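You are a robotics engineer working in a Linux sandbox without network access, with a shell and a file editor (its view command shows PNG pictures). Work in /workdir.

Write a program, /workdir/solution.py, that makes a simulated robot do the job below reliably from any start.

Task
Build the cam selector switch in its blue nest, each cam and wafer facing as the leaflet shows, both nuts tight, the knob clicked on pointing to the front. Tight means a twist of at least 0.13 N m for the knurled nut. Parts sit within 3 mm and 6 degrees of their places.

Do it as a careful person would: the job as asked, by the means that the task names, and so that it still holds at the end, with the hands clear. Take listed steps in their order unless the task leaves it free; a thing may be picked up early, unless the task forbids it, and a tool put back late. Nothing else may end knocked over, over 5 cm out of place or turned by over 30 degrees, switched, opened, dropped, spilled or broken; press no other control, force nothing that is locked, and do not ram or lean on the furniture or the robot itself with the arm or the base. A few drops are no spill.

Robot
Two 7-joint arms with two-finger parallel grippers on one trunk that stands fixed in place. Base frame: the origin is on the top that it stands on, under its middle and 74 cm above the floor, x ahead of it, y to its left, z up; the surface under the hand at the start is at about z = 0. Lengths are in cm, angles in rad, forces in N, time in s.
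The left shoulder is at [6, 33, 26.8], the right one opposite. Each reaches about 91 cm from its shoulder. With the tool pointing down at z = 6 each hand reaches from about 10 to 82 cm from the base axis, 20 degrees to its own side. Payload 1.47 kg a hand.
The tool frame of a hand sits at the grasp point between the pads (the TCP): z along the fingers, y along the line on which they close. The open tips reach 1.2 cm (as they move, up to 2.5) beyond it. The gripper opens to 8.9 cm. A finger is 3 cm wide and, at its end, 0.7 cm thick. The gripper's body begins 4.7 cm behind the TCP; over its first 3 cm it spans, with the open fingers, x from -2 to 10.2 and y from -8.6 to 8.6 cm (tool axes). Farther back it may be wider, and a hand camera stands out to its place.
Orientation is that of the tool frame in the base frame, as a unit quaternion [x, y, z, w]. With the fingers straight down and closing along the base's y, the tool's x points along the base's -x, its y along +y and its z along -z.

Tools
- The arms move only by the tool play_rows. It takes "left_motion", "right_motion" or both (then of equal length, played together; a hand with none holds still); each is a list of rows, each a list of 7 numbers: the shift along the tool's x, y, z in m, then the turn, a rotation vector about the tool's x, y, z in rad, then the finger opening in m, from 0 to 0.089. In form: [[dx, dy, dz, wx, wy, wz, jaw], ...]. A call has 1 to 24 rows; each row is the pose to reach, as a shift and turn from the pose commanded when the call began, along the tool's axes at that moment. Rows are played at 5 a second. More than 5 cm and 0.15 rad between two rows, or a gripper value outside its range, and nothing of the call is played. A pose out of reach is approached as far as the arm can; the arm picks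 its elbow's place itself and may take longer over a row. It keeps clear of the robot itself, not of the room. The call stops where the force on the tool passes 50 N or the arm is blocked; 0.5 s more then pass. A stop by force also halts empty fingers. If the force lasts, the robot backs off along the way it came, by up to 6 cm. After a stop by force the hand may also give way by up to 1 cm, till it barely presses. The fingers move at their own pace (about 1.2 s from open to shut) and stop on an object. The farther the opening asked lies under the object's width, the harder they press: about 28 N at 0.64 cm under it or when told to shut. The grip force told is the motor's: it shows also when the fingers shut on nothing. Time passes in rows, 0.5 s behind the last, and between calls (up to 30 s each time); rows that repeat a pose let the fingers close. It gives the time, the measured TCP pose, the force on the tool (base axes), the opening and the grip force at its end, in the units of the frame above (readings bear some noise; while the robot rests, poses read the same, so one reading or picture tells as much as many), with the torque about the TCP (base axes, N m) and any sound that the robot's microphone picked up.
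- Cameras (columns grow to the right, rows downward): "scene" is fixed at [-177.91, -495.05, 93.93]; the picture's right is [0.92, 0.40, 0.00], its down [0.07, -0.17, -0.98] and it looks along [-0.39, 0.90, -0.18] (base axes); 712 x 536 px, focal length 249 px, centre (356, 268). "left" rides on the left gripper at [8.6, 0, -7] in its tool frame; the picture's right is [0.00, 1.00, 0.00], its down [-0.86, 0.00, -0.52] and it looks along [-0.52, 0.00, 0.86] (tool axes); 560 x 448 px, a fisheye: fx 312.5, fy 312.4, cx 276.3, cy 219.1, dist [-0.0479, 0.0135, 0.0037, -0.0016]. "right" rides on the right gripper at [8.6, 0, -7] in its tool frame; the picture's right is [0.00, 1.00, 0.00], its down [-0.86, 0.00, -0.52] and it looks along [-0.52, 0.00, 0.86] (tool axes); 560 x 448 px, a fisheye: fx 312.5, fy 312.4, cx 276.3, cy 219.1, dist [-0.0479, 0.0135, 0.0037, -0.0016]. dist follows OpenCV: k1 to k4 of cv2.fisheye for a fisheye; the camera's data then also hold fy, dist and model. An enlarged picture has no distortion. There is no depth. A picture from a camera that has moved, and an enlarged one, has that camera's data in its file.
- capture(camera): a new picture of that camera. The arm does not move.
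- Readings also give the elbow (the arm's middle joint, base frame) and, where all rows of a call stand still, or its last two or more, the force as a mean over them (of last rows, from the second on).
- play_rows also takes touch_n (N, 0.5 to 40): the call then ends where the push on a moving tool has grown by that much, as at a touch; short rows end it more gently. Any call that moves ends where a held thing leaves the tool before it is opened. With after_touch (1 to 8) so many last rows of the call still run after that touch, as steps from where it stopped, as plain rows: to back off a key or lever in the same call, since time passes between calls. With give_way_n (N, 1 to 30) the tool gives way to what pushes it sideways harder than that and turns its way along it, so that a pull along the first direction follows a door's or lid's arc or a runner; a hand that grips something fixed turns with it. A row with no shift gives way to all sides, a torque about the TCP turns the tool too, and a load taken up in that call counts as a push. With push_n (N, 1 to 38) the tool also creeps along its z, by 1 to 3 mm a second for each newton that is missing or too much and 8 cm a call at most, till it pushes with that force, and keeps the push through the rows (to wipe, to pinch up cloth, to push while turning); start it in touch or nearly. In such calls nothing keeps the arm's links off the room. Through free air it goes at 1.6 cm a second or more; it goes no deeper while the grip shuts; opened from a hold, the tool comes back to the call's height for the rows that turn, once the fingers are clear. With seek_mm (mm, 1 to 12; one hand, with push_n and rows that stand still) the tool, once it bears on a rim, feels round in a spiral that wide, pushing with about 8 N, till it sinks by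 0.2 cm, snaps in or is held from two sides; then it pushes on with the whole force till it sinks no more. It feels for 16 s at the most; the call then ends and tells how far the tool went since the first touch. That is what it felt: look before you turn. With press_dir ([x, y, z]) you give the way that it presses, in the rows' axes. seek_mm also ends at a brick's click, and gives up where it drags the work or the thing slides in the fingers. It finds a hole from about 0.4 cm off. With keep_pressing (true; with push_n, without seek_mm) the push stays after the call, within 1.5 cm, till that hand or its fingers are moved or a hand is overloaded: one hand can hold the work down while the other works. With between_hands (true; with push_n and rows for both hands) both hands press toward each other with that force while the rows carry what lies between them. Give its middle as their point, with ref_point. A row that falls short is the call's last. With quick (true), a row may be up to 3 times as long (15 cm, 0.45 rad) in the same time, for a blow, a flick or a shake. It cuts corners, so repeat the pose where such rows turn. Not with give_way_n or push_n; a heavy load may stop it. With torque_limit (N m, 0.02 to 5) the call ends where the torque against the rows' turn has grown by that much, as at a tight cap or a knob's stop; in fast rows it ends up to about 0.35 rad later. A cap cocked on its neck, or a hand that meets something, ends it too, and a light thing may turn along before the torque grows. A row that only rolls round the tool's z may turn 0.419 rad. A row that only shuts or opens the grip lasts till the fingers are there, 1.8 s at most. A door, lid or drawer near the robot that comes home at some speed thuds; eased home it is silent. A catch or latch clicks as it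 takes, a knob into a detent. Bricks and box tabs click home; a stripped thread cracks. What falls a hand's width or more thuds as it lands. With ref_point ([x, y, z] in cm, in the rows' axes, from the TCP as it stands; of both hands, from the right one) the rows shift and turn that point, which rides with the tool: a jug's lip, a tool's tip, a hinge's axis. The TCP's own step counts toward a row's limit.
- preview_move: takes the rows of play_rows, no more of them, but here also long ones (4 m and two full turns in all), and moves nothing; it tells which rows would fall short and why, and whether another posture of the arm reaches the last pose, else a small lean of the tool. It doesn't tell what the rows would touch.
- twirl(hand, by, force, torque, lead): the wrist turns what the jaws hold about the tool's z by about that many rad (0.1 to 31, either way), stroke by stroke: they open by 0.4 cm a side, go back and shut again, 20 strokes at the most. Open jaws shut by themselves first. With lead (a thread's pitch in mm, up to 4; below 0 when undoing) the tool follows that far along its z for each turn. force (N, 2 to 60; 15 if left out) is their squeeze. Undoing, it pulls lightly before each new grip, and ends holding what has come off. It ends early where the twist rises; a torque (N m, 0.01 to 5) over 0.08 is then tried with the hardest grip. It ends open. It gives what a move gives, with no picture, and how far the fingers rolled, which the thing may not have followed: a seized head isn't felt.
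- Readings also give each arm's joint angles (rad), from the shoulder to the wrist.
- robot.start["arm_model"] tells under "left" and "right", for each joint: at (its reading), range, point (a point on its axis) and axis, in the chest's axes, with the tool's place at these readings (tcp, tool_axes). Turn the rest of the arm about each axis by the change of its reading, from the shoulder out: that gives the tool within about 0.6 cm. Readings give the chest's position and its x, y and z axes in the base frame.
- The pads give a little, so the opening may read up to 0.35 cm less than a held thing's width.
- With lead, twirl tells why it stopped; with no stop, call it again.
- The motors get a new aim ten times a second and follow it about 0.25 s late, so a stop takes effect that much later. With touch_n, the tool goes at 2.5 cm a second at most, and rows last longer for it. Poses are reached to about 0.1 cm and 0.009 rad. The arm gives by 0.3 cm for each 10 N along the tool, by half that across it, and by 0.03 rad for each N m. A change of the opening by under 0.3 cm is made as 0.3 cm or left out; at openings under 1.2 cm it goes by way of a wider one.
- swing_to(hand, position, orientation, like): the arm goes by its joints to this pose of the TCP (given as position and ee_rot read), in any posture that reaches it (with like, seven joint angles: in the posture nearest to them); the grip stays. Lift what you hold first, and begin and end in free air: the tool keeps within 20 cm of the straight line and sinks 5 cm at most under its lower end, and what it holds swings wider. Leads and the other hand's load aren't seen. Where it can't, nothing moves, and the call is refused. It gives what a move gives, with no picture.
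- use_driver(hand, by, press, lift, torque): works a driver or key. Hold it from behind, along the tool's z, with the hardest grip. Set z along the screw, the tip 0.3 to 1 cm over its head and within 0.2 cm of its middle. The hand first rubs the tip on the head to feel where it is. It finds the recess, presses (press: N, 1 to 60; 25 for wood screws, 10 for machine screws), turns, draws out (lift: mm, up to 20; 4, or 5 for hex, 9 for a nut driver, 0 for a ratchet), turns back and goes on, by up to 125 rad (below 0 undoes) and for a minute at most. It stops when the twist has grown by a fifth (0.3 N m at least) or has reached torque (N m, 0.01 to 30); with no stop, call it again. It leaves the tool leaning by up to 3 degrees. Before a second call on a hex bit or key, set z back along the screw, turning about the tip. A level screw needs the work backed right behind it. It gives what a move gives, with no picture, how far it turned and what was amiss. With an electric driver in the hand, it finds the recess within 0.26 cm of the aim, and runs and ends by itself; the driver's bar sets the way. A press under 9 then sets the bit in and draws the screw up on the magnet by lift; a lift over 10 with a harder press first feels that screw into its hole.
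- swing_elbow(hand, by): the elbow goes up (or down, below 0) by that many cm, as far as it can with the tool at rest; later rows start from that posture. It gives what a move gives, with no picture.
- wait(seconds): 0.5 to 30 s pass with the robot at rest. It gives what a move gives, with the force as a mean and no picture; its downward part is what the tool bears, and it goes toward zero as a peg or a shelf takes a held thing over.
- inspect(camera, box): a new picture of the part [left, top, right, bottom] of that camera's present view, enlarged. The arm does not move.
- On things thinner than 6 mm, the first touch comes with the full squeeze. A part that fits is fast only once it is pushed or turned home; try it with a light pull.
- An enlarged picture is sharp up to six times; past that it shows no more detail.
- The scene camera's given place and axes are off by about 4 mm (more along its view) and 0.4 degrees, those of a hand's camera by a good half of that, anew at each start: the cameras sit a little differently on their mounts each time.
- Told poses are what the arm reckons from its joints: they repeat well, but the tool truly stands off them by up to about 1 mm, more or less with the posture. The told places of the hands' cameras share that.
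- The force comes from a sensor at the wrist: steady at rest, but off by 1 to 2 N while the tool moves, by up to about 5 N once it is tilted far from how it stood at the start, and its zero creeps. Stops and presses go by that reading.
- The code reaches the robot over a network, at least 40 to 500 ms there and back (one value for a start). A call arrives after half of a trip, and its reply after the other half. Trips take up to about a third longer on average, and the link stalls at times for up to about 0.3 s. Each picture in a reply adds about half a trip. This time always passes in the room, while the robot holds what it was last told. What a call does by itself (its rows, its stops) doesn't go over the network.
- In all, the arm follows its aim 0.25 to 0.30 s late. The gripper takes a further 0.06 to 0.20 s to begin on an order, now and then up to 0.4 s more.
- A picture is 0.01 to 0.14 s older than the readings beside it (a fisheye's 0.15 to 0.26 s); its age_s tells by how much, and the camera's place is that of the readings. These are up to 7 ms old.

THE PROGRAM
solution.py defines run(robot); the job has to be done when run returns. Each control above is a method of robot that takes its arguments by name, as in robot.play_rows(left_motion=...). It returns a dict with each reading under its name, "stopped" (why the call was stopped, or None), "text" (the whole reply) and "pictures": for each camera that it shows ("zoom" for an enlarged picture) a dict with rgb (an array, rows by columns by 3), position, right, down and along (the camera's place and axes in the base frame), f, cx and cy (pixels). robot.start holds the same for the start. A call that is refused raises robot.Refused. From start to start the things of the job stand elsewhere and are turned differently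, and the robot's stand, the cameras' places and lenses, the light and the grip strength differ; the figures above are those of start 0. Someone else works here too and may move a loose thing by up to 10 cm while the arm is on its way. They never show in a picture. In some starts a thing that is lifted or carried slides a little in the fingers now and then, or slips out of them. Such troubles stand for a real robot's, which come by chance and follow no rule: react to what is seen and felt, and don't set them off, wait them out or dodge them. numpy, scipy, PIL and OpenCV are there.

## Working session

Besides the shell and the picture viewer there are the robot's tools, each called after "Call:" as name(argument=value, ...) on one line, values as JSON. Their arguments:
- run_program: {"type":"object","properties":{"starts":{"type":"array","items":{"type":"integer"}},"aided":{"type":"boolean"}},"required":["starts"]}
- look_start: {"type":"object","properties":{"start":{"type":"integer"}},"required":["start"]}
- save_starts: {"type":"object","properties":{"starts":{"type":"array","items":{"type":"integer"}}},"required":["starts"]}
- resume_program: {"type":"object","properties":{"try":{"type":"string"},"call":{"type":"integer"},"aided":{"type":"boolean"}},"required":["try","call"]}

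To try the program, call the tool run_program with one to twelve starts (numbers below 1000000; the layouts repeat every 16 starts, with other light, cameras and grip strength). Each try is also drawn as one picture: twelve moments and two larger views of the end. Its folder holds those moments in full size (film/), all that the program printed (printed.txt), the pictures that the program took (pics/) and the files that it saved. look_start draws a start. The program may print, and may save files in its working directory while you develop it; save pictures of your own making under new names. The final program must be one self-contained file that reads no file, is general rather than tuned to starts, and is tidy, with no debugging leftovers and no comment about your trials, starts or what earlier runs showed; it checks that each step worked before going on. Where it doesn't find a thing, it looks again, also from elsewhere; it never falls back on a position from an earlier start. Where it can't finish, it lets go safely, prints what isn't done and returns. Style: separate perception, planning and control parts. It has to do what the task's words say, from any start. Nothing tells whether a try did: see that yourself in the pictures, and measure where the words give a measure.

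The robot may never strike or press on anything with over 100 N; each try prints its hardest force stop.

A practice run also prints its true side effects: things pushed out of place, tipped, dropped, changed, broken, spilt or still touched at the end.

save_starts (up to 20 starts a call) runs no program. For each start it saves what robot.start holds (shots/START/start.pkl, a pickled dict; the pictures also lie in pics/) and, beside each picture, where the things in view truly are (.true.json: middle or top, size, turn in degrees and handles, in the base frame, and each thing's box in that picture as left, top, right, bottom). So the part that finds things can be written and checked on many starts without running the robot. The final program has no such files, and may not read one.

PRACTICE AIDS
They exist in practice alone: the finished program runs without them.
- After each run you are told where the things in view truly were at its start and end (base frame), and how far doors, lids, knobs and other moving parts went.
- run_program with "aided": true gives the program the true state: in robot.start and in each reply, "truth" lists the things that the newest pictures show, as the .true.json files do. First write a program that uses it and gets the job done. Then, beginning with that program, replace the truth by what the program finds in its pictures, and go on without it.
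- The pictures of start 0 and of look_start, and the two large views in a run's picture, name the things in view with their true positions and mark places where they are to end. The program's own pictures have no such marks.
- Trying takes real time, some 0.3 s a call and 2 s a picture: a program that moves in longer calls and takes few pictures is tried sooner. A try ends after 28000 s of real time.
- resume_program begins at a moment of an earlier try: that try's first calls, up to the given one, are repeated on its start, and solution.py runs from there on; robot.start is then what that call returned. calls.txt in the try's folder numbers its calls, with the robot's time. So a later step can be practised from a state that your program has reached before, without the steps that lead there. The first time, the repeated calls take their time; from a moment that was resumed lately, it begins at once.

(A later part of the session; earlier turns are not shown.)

```bash
cd /workdir; cat dev/src/20_fit.py dev/src/22_detect.py dev/src/24_scene.py
```

```text
# ======================================================================================
# Perception
# ======================================================================================


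class Picture:
    """A hand camera's picture with its lens, its pose and the tool that carried it."""

    def __init__(self, data, tool, opening, correction):
        self.data, self.opening = data, opening
        self.rgb = data["rgb"].astype(np.float32)
        axes = Rotation.from_matrix(np.c_[data["right"], data["down"], data["along"]]).as_matrix()
        self.tool = frame(tool[:3, 3], axes @ CAMERA_MOUNT[:3, :3].T)
        self.told = self.tool @ CAMERA_MOUNT
        self.pose = self.told @ correction
        self.gripper = (gripper_shape(opening), self.tool)

    def pixels(self, local):
        """Where points given in the camera's frame show."""
        return lens_pixels(self.data, local)

    def project(self, points):
        return self.pixels(apply(inverse(self.pose), points))

    def holds(self, pixels, border=2):
        rows, columns = self.rgb.shape[:2]
        return ((pixels >= border) & (pixels <= np.array([columns, rows]) - 1 - border)).all(-1)

    def sample(self, pixels):
        pixels = np.asarray(pixels, np.float32)
        grid = pixels.reshape(-1, pixels.shape[-2], 2)
        colours = cv2.remap(self.rgb, grid, None, cv2.INTER_LINEAR, borderMode=cv2.BORDER_REPLICATE)
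        return colours.reshape(pixels.shape[:-1] + (3,))

    def shows(self, points, others=()):
        """Which points lie in the picture, hidden neither by the gripper nor by the other things."""
        local = apply(inverse(self.pose), points)
        shown = self.holds(self.pixels(local)) & (local[:, 2] > 1)
        for (shape, pose), margin in [(self.gripper, 0.08)] + [(other, 0.03) for other in others]:
            back = inverse(pose)
            shown[shown] = ~shape.hides(apply(back, points[shown]), apply(back, self.pose[:3, 3]), margin)
        return shown


def lens_pixels(lens, local):
    across, depth = local[..., :2], local[..., 2:]
    if lens.get("model") == "fisheye":
        radius = np.maximum(np.linalg.norm(across, axis=-1, keepdims=True), 1e-9)
        angle = np.arctan2(radius, depth)
        flat = across / radius * angle * np.polyval([*lens["dist"][::-1], 1.0], angle ** 2)
    else:
        flat = across / np.maximum(depth, 1e-3)
    return flat * (lens["f"], lens.get("fy", lens["f"])) + (lens["cx"], lens["cy"]) - PIXEL_CENTRE


PIXEL_CENTRE = 0.5


def edge_samples(picture, shape, pose, others):
    """The shape's edge samples that show in the picture, with their pixels and unit normals there."""
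    shown = shape.seen_from(apply(inverse(pose), picture.pose[:3, 3]))
    shown = shown[picture.shows(apply(pose, shape.points[shown]), others)]
    points = shape.points[shown]
    pixels = picture.project(apply(pose, points))
    along = unit(picture.project(apply(pose, points + 0.02 * shape.tangents[shown])) - pixels)
    return points, pixels, along @ np.array([[0.0, 1.0], [-1.0, 0.0]])


def find_edges(picture, pixels, normals, reach):
    """For each sample, the offsets along its normal to the four clearest edges, and their weights."""
    steps = np.arange(-int(reach) - 6, int(reach) + 7)
    line = pixels[:, None] + steps[:, None] * normals[:, None]
    along = normals[:, None, ::-1] * (1, -1)
    profile = np.mean([picture.sample(line + k * along) for k in (-2, -1, 0, 1, 2)], axis=0)
    slope = np.linalg.norm(ndimage.gaussian_filter1d(profile, 1.2, axis=1, order=1), axis=2)
    slope /= (ndimage.uniform_filter1d(profile.mean(2), 9, axis=1) + 40) / 140
    peaks = slope * ((slope == ndimage.maximum_filter1d(slope, 3, axis=1)) & (np.abs(steps) <= reach))
    best = np.clip(np.argsort(-peaks, axis=1)[:, :4], 1, len(steps) - 2)
    before, peak, after = (np.take_along_axis(slope, best + k, 1) for k in (-1, 0, 1))
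    fraction = 0.5 * (after - before) / np.maximum(2 * peak - before - after, 1e-6)
    weights = np.clip((np.take_along_axis(peaks, best, 1) - 1.8) / 10, 0, 1) ** 0.7
    return steps[best] + np.clip(fraction, -0.5, 0.5), weights


class EdgeProblem:
    """How the shapes' edges move in the pictures with the parameters, and the edges that lie near them."""

    def __init__(self, views, place, values, spread, reach):
        self.free = np.flatnonzero(spread > 0)
        self.values, self.prior = values[self.free], np.diag(spread[self.free] ** -2.0)
        parts = [(np.zeros((0, len(self.free))), np.zeros((0, 4)), np.zeros((0, 4)), np.zeros(0))]
        for i, (picture, shape, others) in enumerate(views):
            picture.pose, pose = place(values, i)
            points, pixels, normals = edge_samples(picture, shape, pose, others)
            if len(points) < 8:
                continue
            nudged = [place(values + 1e-4 * np.eye(len(values))[k], i) for k in self.free]
            moved = np.array([picture.pixels(apply(inverse(camera) @ thing, points)) for camera, thing in nudged])
            scale = picture.data["f"] / np.linalg.norm(apply(pose, points.mean(0)) - picture.pose[:3, 3])
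            parts.append((((moved - pixels) * normals).sum(2).T / 1e-4,
                          *find_edges(picture, pixels, normals, max(5.0, reach * scale)), np.full(len(points), scale)))
        self.slopes, self.offsets, self.weights, self.scales = map(np.concatenate, zip(*parts))

    def pulls(self, steps, blur):
        """How strongly each edge draws its sample, after each of these steps of the parameters."""
        width = np.maximum(1.2, blur * self.scales)
        misfit = (self.offsets - (steps @ self.slopes.T)[..., None]) / width[:, None]
        return self.weights / (1 + misfit ** 2 / 4) ** 3, width

    def descend(self, steps, blurs):
        """Improves each step while the edges' pull narrows; returns the best one and its information."""
        for blur in blurs:
            pulls, width = self.pulls(steps, blur)
            pulls /= (pulls.sum(2, keepdims=True) + 0.15) * (2 * width[:, None]) ** 2
            information = (pulls.sum(2)[:, None] * self.slopes.T) @ self.slopes + self.prior
            drive = (pulls * self.offsets).sum(2) @ self.slopes - self.prior @ self.values
            steps = np.linalg.solve(information, drive[..., None])[..., 0]
        ends = self.values + steps
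        merit = np.log(self.pulls(steps, blurs[-1])[0].max(2) + 0.15).sum(1) / 2 - ((ends @ self.prior) * ends).sum(1)
        return steps[merit.argmax()], information[merit.argmax()]

    def scatter(self, distance, count):
        """No step, and random ones that move the edges by about that many cm."""
        moves = self.slopes / self.scales[:, None]
        covariance = np.linalg.inv(moves.T @ moves * len(self.free) / len(moves) / distance ** 2 + self.prior)
        steps = np.random.default_rng(0).normal(size=(count, len(self.free))) @ np.linalg.cholesky(covariance).T
        return np.vstack([np.zeros(len(self.free)), steps, -steps])

    def share(self, step):
        near = np.abs(self.offsets - (self.slopes @ step)[:, None]) < np.maximum(2.0, 0.04 * self.scales)[:, None]
        return np.mean((near & (self.weights > 0)).any(1))


def fit_edges(views, place, spread, reach):
    """Fits parameters so that shapes lie on the edges in pictures.

    views lists (picture, shape, other things); place(parameters, i) gives the poses of view i's
    camera and shape; spread says how far each parameter is expected from 0, and reach how far (cm)
    edges may lie from the first guess. Returns the parameters, their deviations and the share of
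    the edges that was found.
    """
    spread = np.asarray(spread, float)
    values, deviations = np.zeros(len(spread)), np.zeros(len(spread))
    near = min(reach, 0.4)
    for span, blur, starts in ((reach, reach / 4, 12), (near, 0.05, 20), (near, 0.035, 20), (0.08, 0.025, 0)):
        problem = EdgeProblem(views, place, values, spread, span)
        if len(problem.slopes) < 20:
            return values, spread, 0.0
        blurs = np.geomspace(blur, max(0.015, blur / 5), 10)
        step, information = problem.descend(problem.scatter(span / 2.5, starts), blurs)
        values[problem.free] += step
    for i, view in enumerate(views):
        view[0].pose = place(values, i)[0]
    deviations[problem.free] = np.sqrt(np.diag(np.linalg.inv(information)))
    return values, deviations, problem.share(step)


@dataclass
class Fit:
    pose: np.ndarray
    share: float
    deviations: np.ndarray


def fit_pose(pictures, shape, guess, spread, reach, others=(), pivot=(0, 0, 0)):
    """The pose near the guess at which the shape matches the pictures.

    spread holds three shifts along the base's axes and three turns about the shape's pivot.
    """
    centre = frame(apply(guess, pivot))

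    def pose_of(six):
        return centre @ twist(six) @ inverse(centre) @ guess

    values, deviations, share = fit_edges([(picture, shape, others) for picture in pictures],
                                          lambda six, i: (pictures[i].pose, pose_of(six)), spread, reach)
    return Fit(pose_of(values), share, deviations)


def fit_group(picture, group, others, spread, reach, pivot):
    """Like fit_pose, for shapes and poses that move as one; the pose is that of the first."""
    def change(six):
        return frame(pivot) @ twist(six) @ frame(-pivot)

    views = [(picture, shape, others + group[:i] + group[i + 1:]) for i, (shape, _) in enumerate(group)]
    values, deviations, share = fit_edges(views, lambda six, i: (picture.pose, change(six) @ group[i][1]), spread, reach)
    return Fit(change(values) @ group[0][1], share, deviations)


def fit_camera(high, low, nest, others=()):
    """From views of the nest with the tool rolled, at two heights: the camera's correction, and the nest."""
    pictures = high + low

    def place(values, i):
        drift = level(*values[12:]) if i < len(high) else level()
        return pictures[i].told @ twist(values[:6]), drift @ nest @ twist(values[6:12])

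    spread = [0.35] * 3 + [0.008] * 3 + [1.0, 1.0, 0, 0.008, 0.008, 0.1] + [0.1] * 3
    values, deviations, share = fit_edges([(p, SHAPES["nest"], others) for p in pictures], place, spread, 0.8)
    return twist(values[:6]), Fit(flattened(place(values, len(high))[1]), share, deviations)


class Map:
    """Pictures laid over one another on a level plane; edges at that height reinforce each other."""

    def __init__(self, pictures, height, area, others=(), scale=8.0):
        self.origin, self.scale = np.array([area[0], area[2]], float), scale
        rows, columns = (int(np.ceil((area[k + 1] - area[k]) * scale / 4)) for k in (0, 2))
        coarse = (np.moveaxis(np.mgrid[:rows, :columns], 0, -1) * 4 + 1.5) / scale + self.origin
        points = at_height(coarse.reshape(-1, 2), height)
        size = (columns * 4, rows * 4)
        edges, colours = np.zeros(size[::-1], np.complex64), np.zeros(size[::-1] + (3,), np.float32)
        total = np.full(size[::-1], 1e-6, np.float32)
        for picture in pictures:
            rays = picture.pose[:3, 3] - points
            detail = picture.data["f"] * rays[:, 2] / (rays ** 2).sum(1)
            weight = (np.minimum(detail / 10, 1) ** 3 * picture.shows(points, others)).reshape(rows, columns)
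            weight = cv2.resize(cv2.erode(weight.astype(np.float32), np.ones((3, 3))), size)
            if weight.max() < 0.02:
                continue
            flat = picture.sample(cv2.resize(picture.project(points).reshape(rows, columns, 2), size))
            edges += weight * self._directions(flat)
            colours += weight[..., None] * flat
            total += weight
        self.edges, self.colours, self.seen = edges / (total + 0.02), colours / total[..., None], total > 0.02

    @staticmethod
    def _directions(flat):
        """Edge normals as complex numbers of twice their angle, of length 1 at clear edges."""
        smooth = cv2.GaussianBlur(np.log(flat + 25), (0, 0), 1.0)
        dx, dy = (cv2.Sobel(smooth, cv2.CV_32F, *order, scale=1 / 8) for order in ((0, 1), (1, 0)))
        xx, yy, xy = (dx * dx).sum(2), (dy * dy).sum(2), (dx * dy).sum(2)
        return (xx - yy + 2j * xy) / (xx + yy + 0.045 ** 2)

    def tint(self, pose, spots):
        """Redness, blueness and brightness at spots on a thing, less those of the bench round it."""
        def median(outline):
            cells = np.rint((apply(pose, at_height(outline, 0))[:, :2] - self.origin) * self.scale).astype(int)
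            cells = tuple(np.clip(cells, 0, np.array(self.seen.shape) - 1).T)
            colours = self.colours[cells][self.seen[cells]] if self.seen[cells].any() else np.zeros((1, 3))
            return np.median(np.log(colours + 12) @ np.array([[1, -1, 0], [0, -1, 1], [1 / 3] * 3]).T, axis=0)

        reach = np.linalg.norm(spots, axis=1).max()
        return median(spots) - median(np.r_[circle(reach + 1.5), circle(reach + 2.5), circle(reach + 3.5)])

    def match(self, points, tangents, weights, yaws, spacing):
        """Where an outline shows: its score and level pose at each peak; the best come first."""
        pad = int(np.linalg.norm(points, axis=1).max() * self.scale) + 2
        rows, columns = self.edges.shape
        size = [cv2.getOptimalDFTSize(n + pad) for n in (rows, columns)]
        spectrum = fft.fft2(self.edges, size)
        best, best_yaw = np.full((rows, columns), -np.inf, np.float32), np.zeros((rows, columns), np.float32)
        for yaw in yaws:
            cells = np.rint(points @ rot_z(yaw)[:2, :2].T * self.scale).astype(int)
            kernel = np.zeros(size, np.complex64)
            np.add.at(kernel, tuple(cells.T), -weights * (tangents * np.exp(1j * yaw)) ** 2)
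            score = fft.ifft2(spectrum * fft.fft2(kernel).conj()).real[:rows, :columns]
            best_yaw[score > best] = yaw
            best = np.maximum(best, score)
        tops = np.argwhere((best == ndimage.maximum_filter(best, int(2 * spacing * self.scale) + 1)) & (best > 0.1))
        peaks = [(best[tuple(c)], level(*(self.origin + c / self.scale), 0, best_yaw[tuple(c)])) for c in tops]
        return sorted(peaks, key=lambda peak: -peak[0])


@dataclass
class Look:
    """How a kind of thing is told from above."""
    top: float                 # the height of its upper outline
    period: float              # the turn after which that outline repeats; 0 if it is round
    spots: np.ndarray          # places on it that have its colour
    turns: int = 1             # how many yaws the outline leaves open


ENDS = np.array([(i * x, y) for i in SIDES for x in (2.75, 3.75) for y in (-1.6, -0.8, 0.8, 1.6)])
LOOKS = {"nest": Look(NEST_TOP, np.pi, circle(3.8)), "stand": Look(0.97, np.pi, ENDS[[1, 2, 9, 10]] * (0.87, 1)),
         "base": Look(DECK_TOP, np.pi, ENDS, 2), "wafer": Look(LAYER, np.pi, ENDS, 2),
         "plate": Look(PLATE_THICKNESS, np.pi, ENDS), "cam": Look(CAM_HEIGHT, 2 * np.pi, circle(0.8)),
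         "knob": Look(KNOB_HEIGHT, 0, circle(1.2), 48), "nut": Look(NUT_HEIGHT, 0, circle(0.65))}

# By name: the kind, how many there are, and the tint against the bench with its usual scatter.
METAL = ((0.11, 0.2, 0.55), (0.15, 0.2, 0.35))
CATALOGUE = {"nest": ("nest", 1, ((-0.3, 0.6, 0.4), (0.25, 0.3, 0.4))),
             "wafer": ("wafer", 4, ((0.34, 0.07, -0.1), (0.15, 0.2, 0.3))),
             "base": ("base", 1, METAL), "plate": ("plate", 1, METAL), "stand": ("stand", 1, METAL),
             "red cam": ("cam", 1, ((1.15, 0.08, 0.1), (0.4, 0.3, 0.4))),
             "yellow cam": ("cam", 1, ((0.18, -0.7, 0.45), (0.18, 0.4, 0.35))),
             "blue cam": ("cam", 1, ((-0.32, 0.8, 0.25), (0.25, 0.35, 0.4))),
             "green cam": ("cam", 1, ((-0.62, -0.34, 0.16), (0.25, 0.25, 0.4))),
             "knob": ("knob", 1, ((0.15, 0.19, -0.29), (0.18, 0.2, 0.35))),
             "nut": ("nut", 2, ((0.18, -0.25, 0.45), (0.18, 0.3, 0.3)))}
TALL = ("leaflet", "pillar", "pole")
BENCH = (0, 62, -76, 76)


@dataclass(eq=False)
class Thing:
    name: str
    kind: str
    pose: np.ndarray

    @property
    def shape(self):
        return SHAPES[self.kind]


def name_by_tint(kind, tint):
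    """The name of that kind which suits the tint best, and its squared misfit."""
    misfits = {name: (((tint - usual) / scatter) ** 2).sum()
               for name, (own_kind, _, (usual, scatter)) in CATALOGUE.items() if own_kind == kind}
    return min(misfits.items(), key=lambda item: item[1])


def bodies(things, near=None, reach=np.inf):
    """Shapes and poses of the things, or of those within reach of a pose."""
    return [(thing.shape, thing.pose) for thing in things
            if near is None or apart(thing.pose, near) < reach + thing.shape.radius]


def clearest(pictures, shape, pose, others, count=3):
    """The pictures that show the shape best."""
    points = apply(pose, shape.points[::max(1, len(shape.points) // 30)])
    worth = [p.shows(points, others).mean() ** 2 * p.data["f"] / np.linalg.norm(p.pose[:3, 3] - pose[:3, 3])
             for p in pictures]
    return [pictures[i] for i in np.argsort(worth)[::-1][:count] if worth[i] > 0.4 * max(worth)]


def edge_support(pictures, shape, pose, others):
    """How many of the shape's edge samples lie on edges in the pictures, less a third of them all."""
    support = 0.0
    for picture in pictures:
        _, pixels, normals = edge_samples(picture, shape, pose, others)
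        if len(pixels):
            width = max(1.5, 0.08 * picture.data["f"] / np.linalg.norm(picture.pose[:3, 3] - pose[:3, 3]))
            offsets, weights = find_edges(picture, pixels, normals, 2 * width)
            support += ((weights * np.exp(-(offsets / width) ** 2)).max(1) - 1 / 3).sum()
    return support


def best_turn(pictures, shape, pose, count, others=()):
    """Of so many yaws round the circle, the pose with the one that the pictures bear out best."""
    poses = [pose @ level(yaw=2 * np.pi * k / count) for k in range(count)]
    return max(poses, key=lambda turned: edge_support(pictures, shape, turned, others)) if count > 1 else pose


def overlap(thing, other):
    """Whether one of the things reaches over the middle of the other."""
    def covers(a, b):
        middle = apply(inverse(a.pose), b.pose[:3, 3])[:2]
        return (middle > a.shape.low[:2] - 0.3).all() and (middle < a.shape.high[:2] + 0.3).all()

    return covers(thing, other) or covers(other, thing)


def find_leaflet(pictures):
    """The leaflet's easel, by its straight front edge and the ends of that."""
    along = np.arange(-26, 26.01, 0.125)
    weights = np.where(np.abs(along) <= 21, 1.0, -1.0) / (42 * 8)
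    chart = Map(pictures, 0.1, (30, 66, -60, 60))
    peaks = chart.match(np.c_[along, 0 * along], np.ones(len(along)), weights, np.arange(-2.1, -1.04, 0.008), 3)
    spots = np.array([(x, y) for x in np.linspace(-19, 19, 20) for y in (0.5, 1.0)])
    for score, pose in peaks:
        if score > 0.3 and (chart.tint(pose, spots) - chart.tint(pose, -spots))[2] > 0.25:
            return Thing("leaflet", "leaflet", pose)
    return None


class Finder:
    """Finds things on the bench by their outlines and colours, and confirms them by their edges."""

    def __init__(self, pictures, area, known):
        self.pictures, self.area, self.known = pictures, area, list(known)
        self.screens = bodies(thing for thing in known if thing.kind in TALL)
        self.maps, self.peaks = {}, {}

    def _map(self, height):
        key = round(height * 2)
        if key not in self.maps:
            self.maps[key] = Map(self.pictures, height, self.area, self.screens)
        return self.maps[key]

    def _candidates(self, name):
        """Places with the outline and the colour of that thing, with their scores; the best come first."""
        kind = CATALOGUE[name][0]
        shape, look = SHAPES[kind], LOOKS[kind]
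        chart = self._map(look.top)
        if kind not in self.peaks:
            top = shape.drawn & (np.abs(shape.points[:, 2] - look.top) < 0.03) & (np.abs(shape.tangents[:, 2]) < 0.01)
            yaws = np.arange(0, look.period, min(0.3 / shape.radius, 0.17)) if look.period else [0.0]
            peaks = chart.match(shape.points[top, :2], shape.tangents[top, :2] @ (1, 1j), 1 / top.sum(),
                                yaws, 0.5 * shape.radius)[:40]
            self.peaks[kind] = [(score, pose, *name_by_tint(kind, chart.tint(pose, look.spots))) for score, pose in peaks]
        rated = [(score - 0.04 * misfit, pose) for score, pose, named, misfit in self.peaks[kind] if named == name]
        return sorted(rated, key=lambda candidate: -candidate[0])

    def _confirm(self, thing):
        others = bodies(self.known, thing.pose, 25)
        pictures = clearest(self.pictures, thing.shape, thing.pose, others)
        if not pictures:
            return 0.0
        fit = fit_lying(pictures, thing, others)
        thing.pose = fit.pose
        return fit.share

    def find(self, name, count, ruled_out=()):
        """Up to so many things of that name which are none of the known ones."""
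        found = []
        for score, pose in self._candidates(name):
            if len(found) >= count or score < 0.15:
                break
            thing = Thing(name, CATALOGUE[name][0], pose)
            if not any(overlap(thing, other) for other in self.known):
                share = self._confirm(thing)
                log('   candidate', name, '%.2f %.2f' % (score, share), show(thing.pose))  # DBG
                if share > 0.6 and all(other.name != name or apart(thing.pose, other.pose) > 0.6 for other in ruled_out):
                    found.append(thing)
                    self.known.append(thing)
        return found


def fit_lying(pictures, thing, others):
    """A close fit of a loose thing: flat on the bench or, if that matches less well, resting on something."""
    look = LOOKS[thing.kind]
    turn = 0.15 * bool(look.period or look.turns > 1)
    flat = level(*thing.pose[:2, 3], 0, yaw_of(thing.pose))
    fit = fit_pose(pictures, thing.shape, flat, (0.5, 0.5, 0.06, 0, 0, turn), 0.7, others)
    if fit.share < 0.85:
        leaning = fit_pose(pictures, thing.shape, thing.pose, (0.5, 0.5, 0.4, 0.1, 0.1, turn), 0.7, others)
        if leaning.share > fit.share + 0.1:
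            fit = leaning
    turned = best_turn(pictures, thing.shape, fit.pose, look.turns, others)
    if abs(wrap(yaw_of(turned) - yaw_of(fit.pose))) > 0.1:
        fit = fit_pose(pictures, thing.shape, turned, (0.1, 0.1, 0.06, 0, 0, turn), 0.3, others)
    return fit


def fit_held(picture, thing, hold, others):
    """A fit of the thing in the fingers; hold is the tool's pose in its frame as last known."""
    pivot = apply(hold, (0, 0, tip_reach(picture.opening) - 0.4))
    turn = 0.08 * (thing.kind != "nut")
    guess = picture.tool @ inverse(hold)
    fit = fit_pose([picture], thing.shape, guess, (0.15, 0.15, 0.1, 0.02, 0.02, turn), 0.4, others, pivot)
    if fit.share < 0.85:
        slid = fit_pose([picture], thing.shape, guess, (0.5, 0.5, 0.4, 0.15, 0.15, 2 * turn), 1.0, others, pivot)
        if slid.share > fit.share + 0.08:
            return slid
    return fit


class Scene:
    """What stands where: the fixed things, the loose parts, and the parts that are built in."""

    def __init__(self, shoulders):
        self.fixed = [Thing("pillar", "pillar", level(*place[:2])) for place in shoulders]
        self.fixed.append(Thing("pole", "pole", level()))
        self.loose, self.built, self.ruled_out = [], [], []

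    @property
    def things(self):
        return self.fixed + self.loose + self.built

    def named(self, name):
        return [thing for thing in self.things if thing.name == name]

    def besides(self, *things):
        return [thing for thing in self.things if thing not in things]

    def find_furniture(self, pictures):
        """Adds the leaflet and the nest, whose front is the long side that faces the robot."""
        if not self.named("leaflet"):
            self.fixed += filter(None, [find_leaflet(pictures)])
        if not self.named("nest"):
            for nest in Finder(pictures, BENCH, self.things).find("nest", 1):
                facing = np.cos(yaw_of(nest.pose) + np.pi / 2) > 0
                nest.pose = level(*nest.pose[:2, 3], 0, yaw_of(nest.pose) + np.pi * (not facing))
                self.fixed.append(nest)
        return bool(self.named("leaflet") and self.named("nest"))

    def find_parts(self, pictures, area=BENCH):
        """Finds the loose parts in the area anew, as far as the pictures show it."""
        def in_view(thing):
            x, y = thing.pose[:2, 3]
            reach, others = thing.shape.radius, bodies(self.fixed + self.built)
            inside = area[0] + reach < x < area[1] - reach and area[2] + reach < y < area[3] - reach
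            corners = apply(thing.pose, thing.shape.corners)
            return inside and any(picture.shows(corners, others).mean() > 0.9 for picture in pictures)

        self.loose = [thing for thing in self.loose if not in_view(thing)]
        finder = Finder(pictures, area, self.things)
        for name, (_, count, _) in CATALOGUE.items():
            if len(self.named(name)) < count:
                found = finder.find(name, count - len(self.named(name)), self.ruled_out)
                (self.fixed if name == "stand" else self.loose).extend(found)

    def move_anchor(self, anchor, pose):
        """Takes a new measurement of the empty nest, or of the base for all that is built on it."""
        change = pose @ inverse(anchor.pose)
        for thing in self.built or [anchor]:
            thing.pose = change @ thing.pose
```

```bash
cd /workdir; cat dev/src/30_kin.py dev/src/32_plan.py
```

```text
# ======================================================================================
# Planning
# ======================================================================================


class Kinematics:
    """One arm with its elbow up and its wrist unflipped: a ball shoulder, an offset elbow and an offset wrist."""

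    UPPER, FORE, HAND = np.array([5.25, 0, 29.3]), np.array([-7.75, 0, 34.25]), np.array([-7.6, 0, 24.68])
    FLANGE = np.diag([-1.0, -1.0, 1.0])
    # Balls that cover the hand, as x, y, z in the tool frame and a radius.
    BALLS = np.array([(0, 0, 0, 1.0), (0, 4, -7, 4.8), (0, -4, -7, 4.8), (8.6, 0, -7, 2.8), (0, 0, -16, 5.0),
                      (0, 0, -24.7, 5.5)])

    def __init__(self, start, hand):
        model = start["arm_model"][hand]
        self.shoulder = np.add(start["chest position"], model["point"][0])
        self.limits = np.array(model["range"])
        sense = np.sign(model["axis"][0][2])
        self.senses = np.array([sense, 1, sense, 1, sense, 1, sense])
        x, y, z = self.shoulder
        # The robot itself, with the other arm parked, as upright capsules: x, y, bottom, top and radius.
        self.body = np.array([(x, y, 0, z, 6), (x, y, z, z, 10), (0, 0, 0, 6, 5.5), (-3, 0, 0, 70, 3.5),
                              (x, -y, 0, z, 6), (x, -y, z, z, 13), (x, -y, z, z + 15, 10)])

    def forward(self, joints):
        """Elbows, wrists and tool poses for rows of joint angles."""
        angles = np.atleast_2d(joints) * self.senses
        turns = [rot_z(angles[:, 0])]
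        for i in range(1, 7):
            turns.append(turns[-1] @ (rot_y if i % 2 else rot_z)(angles[:, i]))
        elbows = self.shoulder + turns[2] @ self.UPPER
        wrists = elbows + turns[3] @ self.FORE
        tools = np.tile(np.eye(4), (len(angles), 1, 1))
        tools[:, :3, :3], tools[:, :3, 3] = turns[6] @ self.FLANGE, wrists + turns[5] @ self.HAND
        return elbows, wrists, tools

    def tool_at(self, joints):
        return self.forward(joints)[2][0]

    def clearance(self, joints):
        """How far the hand and the forearm stay from the rest of the robot, for rows of joint angles."""
        elbows, wrists, tools = self.forward(joints)
        hand = np.einsum("nij,kj->nki", tools[:, :3, :3], self.BALLS[:, :3]) + tools[:, None, :3, 3]
        balls = np.concatenate([hand, np.stack([wrists, (2 * wrists + elbows) / 3], 1)], 1)[:, :, None]
        across = np.linalg.norm(balls[..., :2] - self.body[:, :2], axis=-1)
        beyond = balls[..., 2] - np.clip(balls[..., 2], self.body[:, 2], self.body[:, 3])
        return (np.hypot(across, beyond) - self.body[:, 4] - np.r_[self.BALLS[:, 3], 5.5, 5.5][:, None]).min((1, 2))

    def foot_room(self, tool, opening):
        """How far the hand, coming in along its axis, stays out of the zones that the robot keeps round its pillars."""
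        x, y, _ = self.shoulder
        feet = np.array([(x + 1.6 * i, y * j, 6.9) for i in SIDES for j in SIDES])
        tips = [(0.53 * i, (opening / 2 + 0.1) * j, tip_reach(opening) - 1.54 - back)
                for i in SIDES for j in SIDES for back in range(7)]
        return min(np.linalg.norm(apply(tool, tips)[:, None] - feet, axis=2).min() - 8.46,
                   np.linalg.norm((apply(tool, (0, 0, -12)) - feet)[:, :2], axis=1).min() - 12.1)

    def postures(self, tool):
        """The postures that reach the tool pose, for a grid of angles of the last joint."""
        roll = np.linspace(-3.0, 3.0, 121)
        hand = tool[:3, :3] @ self.FLANGE @ rot_z(-roll)
        span = tool[:3, 3] - hand @ self.HAND - self.shoulder
        upper, fore = np.linalg.norm(self.UPPER), np.linalg.norm(self.FORE)
        cosine = ((span ** 2).sum(1) - upper ** 2 - fore ** 2) / (2 * upper * fore)
        elbow = (np.arccos(np.clip(cosine, -1, 1)) + np.arctan2(self.UPPER[0], self.UPPER[2])
                 - np.arctan2(self.FORE[0], self.FORE[2]))
        in_fore, in_hand = rot_y(-elbow) @ self.UPPER + self.FORE, np.einsum("nji,nj->ni", hand, span)
        sine = -in_hand[:, 1] / in_fore[:, 0]
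        turn = np.arcsin(np.clip(sine, -1, 1))
        bend = wrap(np.arctan2(in_fore[:, 0] * np.cos(turn), in_fore[:, 2]) - np.arctan2(in_hand[:, 0], in_hand[:, 2]))
        ball = hand @ rot_y(-bend) @ rot_z(-turn) @ rot_y(-elbow)
        solved = (np.abs(cosine) < 1) & (np.abs(sine) < 0.97) & (bend > -0.2)
        found = np.vstack([np.c_[np.arctan2(s * ball[:, 1, 2], s * ball[:, 0, 2]),
                                 s * np.arccos(np.clip(ball[:, 2, 2], -1, 1)),
                                 np.arctan2(s * ball[:, 2, 1], -s * ball[:, 2, 0]),
                                 elbow, turn, bend, roll][solved] for s in SIDES]) * self.senses
        return found[(self.margins(found).min(1) > 0.04) & (np.abs(found[:, [0, 2]]).max(1) < 2.6)]

    def margins(self, joints):
        return np.minimum(joints - self.limits[:, 0], self.limits[:, 1] - joints)

    def strain(self, joints):
        """How awkward postures are: joints near their ends, a stretched or swung elbow, little room to the body."""
        wanted = np.array([0.5, 0.3, 0.5, 0.25, 0.3, 0.3, 0.4])
        cramped = (np.maximum(1 - self.margins(joints) / wanted, 0) ** 2).sum(1)
        elbows, wrists, _ = self.forward(joints)
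        sideways = unit(np.cross(wrists - self.shoulder, (0, 0, 1)))
        swung = ((elbows - self.shoulder) * sideways).sum(1) / 10
        low = np.maximum(38 - elbows[:, 2], 0) / 5
        stretched = np.maximum(0.8 - joints[:, 3], 0) / 0.15
        wound = (joints[:, 0] ** 2 + joints[:, 2] ** 2) / 8
        room = self.clearance(joints)
        close = np.maximum(2 - room, 0) ** 2 + 100 * (room < -0.2)
        return 8 * cramped + swung ** 2 + low ** 2 + stretched ** 2 + wound + 1.5 * close

    def site_postures(self, tools, near):
        """Postures for the first tool pose from which the others follow smoothly, with costs; the best come first."""
        first = last = self.postures(tools[0])
        if not len(first):
            return []
        cost = self.strain(first)
        for tool in tools[1:]:
            following = self.postures(tool)
            if not len(following):
                return []
            last = following[np.linalg.norm(last[:, None] - following, axis=2).argmin(1)]
            cost = np.maximum(cost, self.strain(last)) + 100 * (np.abs(last - first).max(1) > 1.1)
        cost = cost + 0.1 * np.abs(first - near).sum(1)
        chosen = []
        for i in np.argsort(cost):
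            if cost[i] < 16 and all(np.abs(first[i] - other).max() > 0.6 for _, other in chosen):
                chosen.append((cost[i], first[i]))
        return chosen[:3]

    def raised_posture(self, azimuth, roll=0.0, reach=0.0):
        """The hand upright and high over the bench, at that bearing from the shoulder."""
        return np.array([azimuth * self.senses[0], reach - 0.45, 0, 2.3 - reach, 0, np.pi - 1.85, roll])

    def azimuth(self, joints):
        x, y, _ = self.forward(joints)[1][0] - self.shoulder
        return np.arctan2(y, x)


class Router:
    """Finds ways to a posture on which the hand and its load, given by their outline, stay clear."""

    FLOOR = 3.2                # the least height at which anything passes over the bench

    def __init__(self, kinematics, outline, things):
        self.kinematics, self.outline = kinematics, outline
        self.leaflets = [thing for thing in things if thing.kind == "leaflet"]
        # What can be passed over, as upright cylinders: x, y, radius and top.
        self.humps = np.reshape([(*thing.pose[:2, 3], thing.shape.radius + 2,
                                  apply(thing.pose, thing.shape.corners)[:, 2].max() + 1.4)
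                                 for thing in things if thing.kind not in TALL], (-1, 4))
        self.refused = []      # swings, as start and end, that the robot would not make

    def _headroom(self, tool):
        """How far the outline is above the least height at which it may pass that place."""
        points = apply(tool, self.outline)
        over = np.linalg.norm(points[:, None, :2] - self.humps[:, :2], axis=2) < self.humps[:, 2]
        return (points[:, 2] - (over * self.humps[:, 3]).max(1, initial=self.FLOOR)).min()

    def _meets_leaflet(self, points, margin):
        return any(thing.shape.distance(apply(inverse(thing.pose), points)).min() < margin for thing in self.leaflets)

    def low_ways(self, start, end, first, last):
        """Ways from the first tool pose to the last, as low as may be; the shortest and lowest come first.

        The load stays level on them, and turns the way round that it would in a swing between the two postures.
        """
        swing = [first, *self.kinematics.forward(np.linspace(start, end, 24))[2], last]
        yaws = np.unwrap([yaw_of(tool @ DOWN) for tool in swing])
        turn, chord = yaws[-1] - yaws[0], last[:3, 3] - first[:3, 3]
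        tilt = untwist(inverse(first) @ level(yaw=-turn) @ last) * (0, 0, 0, 1, 1, 1)
        aside = unit(np.cross(chord, (0, 0, 1)))
        rated = []
        for bulge, pace in itertools.product((0, 4, -4, 8, -8, 13, -13), (1, 0.5, 2)):
            way = [frame(first[:3, 3] + share * chord + bulge * np.sin(np.pi * share) * aside,
                         rot_z(turn * share ** pace) @ (first @ twist(share * tilt))[:3, :3])
                   for share in np.linspace(0, 1, 20)]
            heights = ndimage.maximum_filter1d([tool[2, 3] - self._headroom(tool) for tool in way], 3)
            way = [raised(tool, height - tool[2, 3]) for tool, height in zip(way, heights)] + [last]
            legs = np.linalg.norm(np.diff([tool[:3, 3] for tool in way], axis=0), axis=1)
            rated.append((legs @ (1 + heights / 10) + (pace != 1), way))
        for _, way in sorted(rated, key=lambda pair: pair[0]):
            if (not self._meets_leaflet(np.vstack([apply(tool, self.outline) for tool in way]), 0.9)
                    and all(len(self.kinematics.postures(tool)) for tool in way[::2])):
                yield way

    def _is_clear(self, start, end):
        if any(np.abs(start - a).max() < 0.25 and np.abs(end - b).max() < 0.05 for a, b in self.refused):
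            return False
        joints = np.linspace(start, end, 24)
        _, wrists, tools = self.kinematics.forward(joints)
        path, room = tools[:, :3, 3], self.kinematics.clearance(joints)
        chord = path[-1] - path[0]
        nearest = path[0] + np.clip((path - path[0]) @ chord / (chord @ chord + 1e-9), 0, 1)[:, None] * chord
        return (np.linalg.norm(path - nearest, axis=1).max() < 17 and path[:, 2].min() > path[[0, -1], 2].min() - 3
                and room.min() > min(2.0, room[0], room[-1]) - 0.3 and not self._meets_leaflet(wrists, 8)
                and not self._meets_leaflet(np.vstack([apply(tool, self.outline) for tool in tools]), 1)
                and min(map(self._headroom, tools)) > 1)

    def route(self, start, end):
        """The postures to swing to, one after another, or None."""
        if self._is_clear(start, end):
            return [end]
        first, last = self.kinematics.azimuth(start), self.kinematics.azimuth(end)
        stops = [start, end] + [self.kinematics.raised_posture(azimuth, roll)
                                for azimuth in (first, last, (first + last) / 2, 0.0)
                                for roll in (start[6], end[6], 0.0)]
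        lengths = np.array([[1.5 + np.abs(a - b).max() + 0.2 * np.abs(a - b).sum() for b in stops] for a in stops])
        while True:
            distances, before = csgraph.dijkstra(lengths, indices=0, return_predecessors=True)
            if distances[1] > 999:
                return None
            chain = [1]
            while chain[0]:
                chain.insert(0, before[chain[0]])
            blocked = [(a, b) for a, b in zip(chain, chain[1:]) if not self._is_clear(stops[a], stops[b])]
            if not blocked:
                return [stops[i] for i in chain[1:]]
            lengths[tuple(np.transpose(blocked))] = 1000


@dataclass
class Step:
    """One picture of the leaflet: a part and its seat, in the frame of the nest (the base) or of the base."""
    name: str
    seat: np.ndarray
    turns: int = 1             # in how many yaws round the circle it may go on


PLATE_SEAT = DECK_TOP + 4 * LAYER
STEPS = [Step("base", level(z=NEST_TOP))]
for layer, (colour, lobe) in enumerate([("red", -0.5), ("yellow", 1.0), ("blue", 0.5), ("green", 0.0)]):
    STEPS += [Step(f"{colour} cam", level(z=DECK_TOP + layer * LAYER, yaw=lobe * np.pi)),
              Step("wafer", level(z=DECK_TOP + layer * LAYER))]
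STEPS += [Step("plate", level(z=PLATE_SEAT), 2),
          *[Step("nut", level(i * STUD_X, 0, PLATE_SEAT + PLATE_THICKNESS), 4) for i in SIDES],
          Step("knob", level(z=PLATE_SEAT + 1.56))]

# By kind: the highest and the lowest point over the seat's frame at which a part may catch on its way down,
# and how far above its seat it comes to rest by itself.
DESCENTS = {"base": (2.4, 2.4, 0), "cam": (SHAFT_TOP, SHAFT_TOP, 0), "wafer": (SHAFT_TOP, STUD_TOP, 0),
            "plate": (SHAFT_TOP, STUD_TOP, 0), "nut": (STUD_TOP, STUD_TOP, 0.55), "knob": (SHAFT_TOP, SHAFT_TOP, 0.1)}

TRANSIT = 20.0                 # the TCP's height between places


@dataclass(eq=False)
class Grasp:
    hold: np.ndarray           # the tool's pose in the part's frame
    width: float
    opening: float             # that of the fingers as they come in
    lean: float
    cost: float

    @property
    def release(self):
        return min(max(self.width + 0.5, 1.6), WIDEST)


# By kind, the grips: their yaws in degrees, the band of heights where the pads may bear, and a cost.
# At yaw 0 the fingers close along the part's y.
GRIPS = {"base": [((0,), SHAFT_TOP - 2.8, SHAFT_TOP - 0.3, 0), ((90,), STUD_TOP, SHAFT_TOP - 0.3, 3)],
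         "cam": [((-30, -22.5, -7.5, 7.5, 22.5, 30), 0, CAM_HEIGHT, 0), ((90,), 0, CAM_HEIGHT, 4),
                 ((45, 60, 75, 105, 120, 135), 0, CAM_HEIGHT, 14)],
         "wafer": [((0,), 0, LAYER, 0), ((90,), 0, LAYER, 5)],
         "plate": [((0,), 0, 0.83, 0), ((75, 90, 105), PLATE_THICKNESS + 0.05, 1.42, 3)],
         "nut": [(range(0, 180, 30), 0.15, NUT_HEIGHT, 0)],
         "knob": [((90,), 0.4, KNOB_HEIGHT, 0), ((40, 65, 115, 140), 0.4, KNOB_HEIGHT, 0.6)]}


def grasps_of(kind):
    """The ways to take a kind of part, upright or leaning, in the middle of the pads or off it."""
    grasps = []
    for yaws, floor, top, cost in GRIPS[kind]:
        for yaw in np.radians([degrees + half for degrees in yaws for half in (0, 180)]):
            points = SHAPES[kind].cloud @ rot_z(yaw)
            across = points[(np.abs(points[:, 0]) < 1.5) & (points[:, 2] > floor), 1]
            width, middle = np.ptp(across), (across.min() + across.max()) / 2
            for lean, shift, tips in itertools.product(np.arange(-5, 7) / 10, (0, 0.45, -0.45, 0.9, -0.9), (0.2, 0.4)):
                height = floor + tips + 1.5 * abs(np.sin(lean)) - shift * np.sin(lean)
                hold = (level(yaw=yaw) @ level(0, middle, height) @ DOWN @ frame(rotation=rot_y(-lean))
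                        @ level(-shift, 0, -tip_reach(width)))
                if top - height > 0.3:
                    risk = 6 * max(0, 0.8 - (top - height)) + 2 * tips + 15 * abs(lean) + 3 * abs(shift)
                    grasps.append(Grasp(hold, width, np.clip(width + 1.0, 2.0, WIDEST), lean, cost + risk))
    return sorted(grasps, key=lambda grasp: grasp.cost)


GRASPS = {kind: grasps_of(kind) for kind in GRIPS}


def centred(hold, planned):
    """The tool's pose in a part's frame, once the closing fingers have drawn the part into their middle."""
    return hold @ level(y=hold[:3, 1] @ (planned[:3, 3] - hold[:3, 3]))


def backed(tool, distance):
    return tool @ level(z=-distance)


def at_transit(tool):
    """The tool drawn back along its own axis to the height for travelling."""
    return backed(tool, max(0.0, TRANSIT - tool[2, 3]) / max(-tool[2, 2], 0.5))


class Room:
    """The space that the gripper takes as it comes in along its axis and closes or opens."""

    def __init__(self, width, opening):
        fingers = np.c_[finger_boxes(width), finger_boxes(opening)].reshape(-1, 2, 3, 2)
        others = np.reshape([PALM, CAMERA_BOX, WRIST_BOX], (-1, 3, 2))
        self.low = np.r_[fingers.min((1, 3)), others.min(2)]
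        self.high = np.r_[fingers.max((1, 3)), others.max(2)]
        self.low[:, 2] = -22.0
        self.corners = np.array([corner for low, high in zip(self.low, self.high)
                                 for corner in itertools.product(*zip(low, high))])

    def _gaps(self, points):
        outside = np.maximum(self.low - points[:, None], points[:, None] - self.high)
        return (np.linalg.norm(np.maximum(outside, 0), axis=2) + np.minimum(outside.max(2), 0)).min(1)

    def _distance(self, tool, thing):
        gap = min(self._gaps(apply(inverse(tool) @ thing.pose, thing.shape.cloud)).min(),
                  thing.shape.distance(apply(inverse(thing.pose) @ tool, self.corners)).min())
        return gap - 1.0 * (thing.kind == "leaflet")

    def nearest(self, tool, things):
        """The least distance to the bench and the things, and the thing at that distance."""
        rough = self._gaps(apply(inverse(tool), [apply(thing.pose, thing.shape.middle) for thing in things]))
        gaps = [(self._distance(tool, thing), thing) for thing, gap in zip(things, rough) if gap < thing.shape.extent + 1.5]
        return min(gaps + [(apply(tool, self.corners)[:, 2].min() + 0.25, None)], key=lambda gap: gap[0])


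def release_height(room, tool, things):
    """How far above its pose the tool has to stay to let go clear of the things, and the gap it then has."""
    for lift in np.arange(0, 1.01, 0.1):
        gap = room.nearest(raised(tool, lift), things)[0]
        if gap > 0.12:
            return lift, gap
    return None, 0.0


@dataclass
class Transfer:
    arm: object
    part: Thing
    grasp: Grasp
    target: np.ndarray
    cost: float


class Planner:
    """Chooses the arm, the grasp and the way for each move of a part."""

    def __init__(self, scene, arms):
        self.scene, self.arms = scene, arms
        self.failed = []       # (arm, tool pose) where an arm did not get on

    def site_cost(self, arm, tools, near, spins=False):
        """The cost of working at the last of the tool poses, and the posture for the first."""
        cost = 0.0
        for other, tool in self.failed:
            if other is arm and apart(tool, tools[-1]) < 3:
                cost += 1.5 + 12 * (np.abs(tool - tools[-1])[:3, :3].max() < 0.08)
        for strain, posture in arm.kinematics.site_postures(tools, near):
            rolled = np.c_[np.tile(posture[:6], (13, 1)), np.linspace(-3, 3, 13)]
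            if not spins or arm.kinematics.clearance(rolled).min() > 1:
                return cost + strain, posture
        return np.inf, None

    def transfer(self, part, targets, dearest=70.0, steepest=1.0, spins=False):
        """The best way to bring the part to one of the target poses, or None; spins asks for room to roll there."""
        others, best = self.scene.besides(part), Transfer(None, part, None, None, dearest)
        for grasp in GRASPS[part.kind]:
            if grasp.cost > best.cost - 2:
                break
            pick = part.pose @ grasp.hold
            if abs(grasp.lean) > steepest:
                continue
            if self.arms[0].kinematics.foot_room(pick, grasp.opening) < 0.4:
                room = self.arms[0].kinematics.foot_room(pick, WIDEST)
                if room < 0:
                    continue
                grasp = replace(grasp, opening=WIDEST, cost=grasp.cost + 2 + 30 * max(0, 0.4 - room))
            starts = [(arm, *self.site_cost(arm, [at_transit(pick), pick], arm.joints)) for arm in self.arms]
            starts = [(arm, grasp.cost + cost + 0.7 * arm.parked, posture) for arm, cost, posture in starts]
            if min(cost for _, cost, _ in starts) > best.cost - 1:
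                continue
            gap = Room(grasp.width, grasp.opening).nearest(pick, others)[0]
            for target in targets if gap > 0.08 else ():
                place = target @ grasp.hold
                lift, last_gap = release_height(Room(grasp.width, grasp.release), place, others)
                for arm, cost, posture in starts if lift is not None else ():
                    cost += 12 * (max(0, 0.4 - gap) + max(0, 0.4 - last_gap)) + 5 * lift
                    if cost < best.cost:
                        cost += self.site_cost(arm, [raised(place, TRANSIT - place[2, 3]), place], posture, spins)[0]
                    if cost < best.cost:
                        best = Transfer(arm, part, grasp, target, cost)
        return best if best.arm else None

    def free_places(self, part, near):
        """Poses for the part on open spots of the bench that both suit the arms and are near a pose."""
        points = at_height(np.mgrid[18:42:1.5, -48:48.1:1.5].reshape(2, -1).T, 0.1)
        berths = {"pillar": 15.5 - part.shape.radius, "pole": 4, "leaflet": 3, "base": 3}
        room = np.min([thing.shape.distance(apply(inverse(flattened(thing.pose)), points) * (1, 1, 0) + (0, 0, 0.1))
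                       - berths.get(thing.kind, 0) for thing in self.scene.besides(part)], axis=0) - part.shape.radius
        cost = 10 * np.maximum(4 - room, 0) + np.linalg.norm(points[:, :2] - near[:2, 3], axis=1)
        places = []
        for _ in range(2):
            spot = points[cost.argmin()]
            places += [level(*spot[:2], 0, yaw_of(near) + k * np.pi / 4) for k in (0, 1, -1, 2, -2, 3, -3, 4)]
            cost += 100 * (np.linalg.norm(points - spot, axis=1) < 10)
        return places

    def set_down_places(self, arm):
        """The poses in which the arm can set its load on the bench; the best come first."""
        rated = []
        for place in self.free_places(arm.load, arm.load_pose):
            tool = place @ arm.hold
            if Room(arm.grasp.width, arm.grasp.release).nearest(tool, self.scene.things)[0] > 0.1:
                rated.append((self.site_cost(arm, [at_transit(tool), tool], arm.joints)[0], place))
        return [place for cost, place in sorted(rated, key=lambda pair: pair[0]) if cost < np.inf]

    def lying_on(self, part, target):
        """The loose things that take the room which the part needs at its target."""
        return [thing for thing in self.scene.loose if thing is not part and apart(thing.pose, target) < 12
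                and part.shape.distance(apply(inverse(target) @ thing.pose, thing.shape.cloud)).min() < 0.3]

    def in_the_way(self, part):
        """The loose things that keep the fingers from the part."""
        nearest = [Room(grasp.width, grasp.opening).nearest(part.pose @ grasp.hold, self.scene.besides(part))
                   for grasp in GRASPS[part.kind][:24]]
        return list(dict.fromkeys(thing for gap, thing in nearest if gap < 0.1 and thing in self.scene.loose))
```

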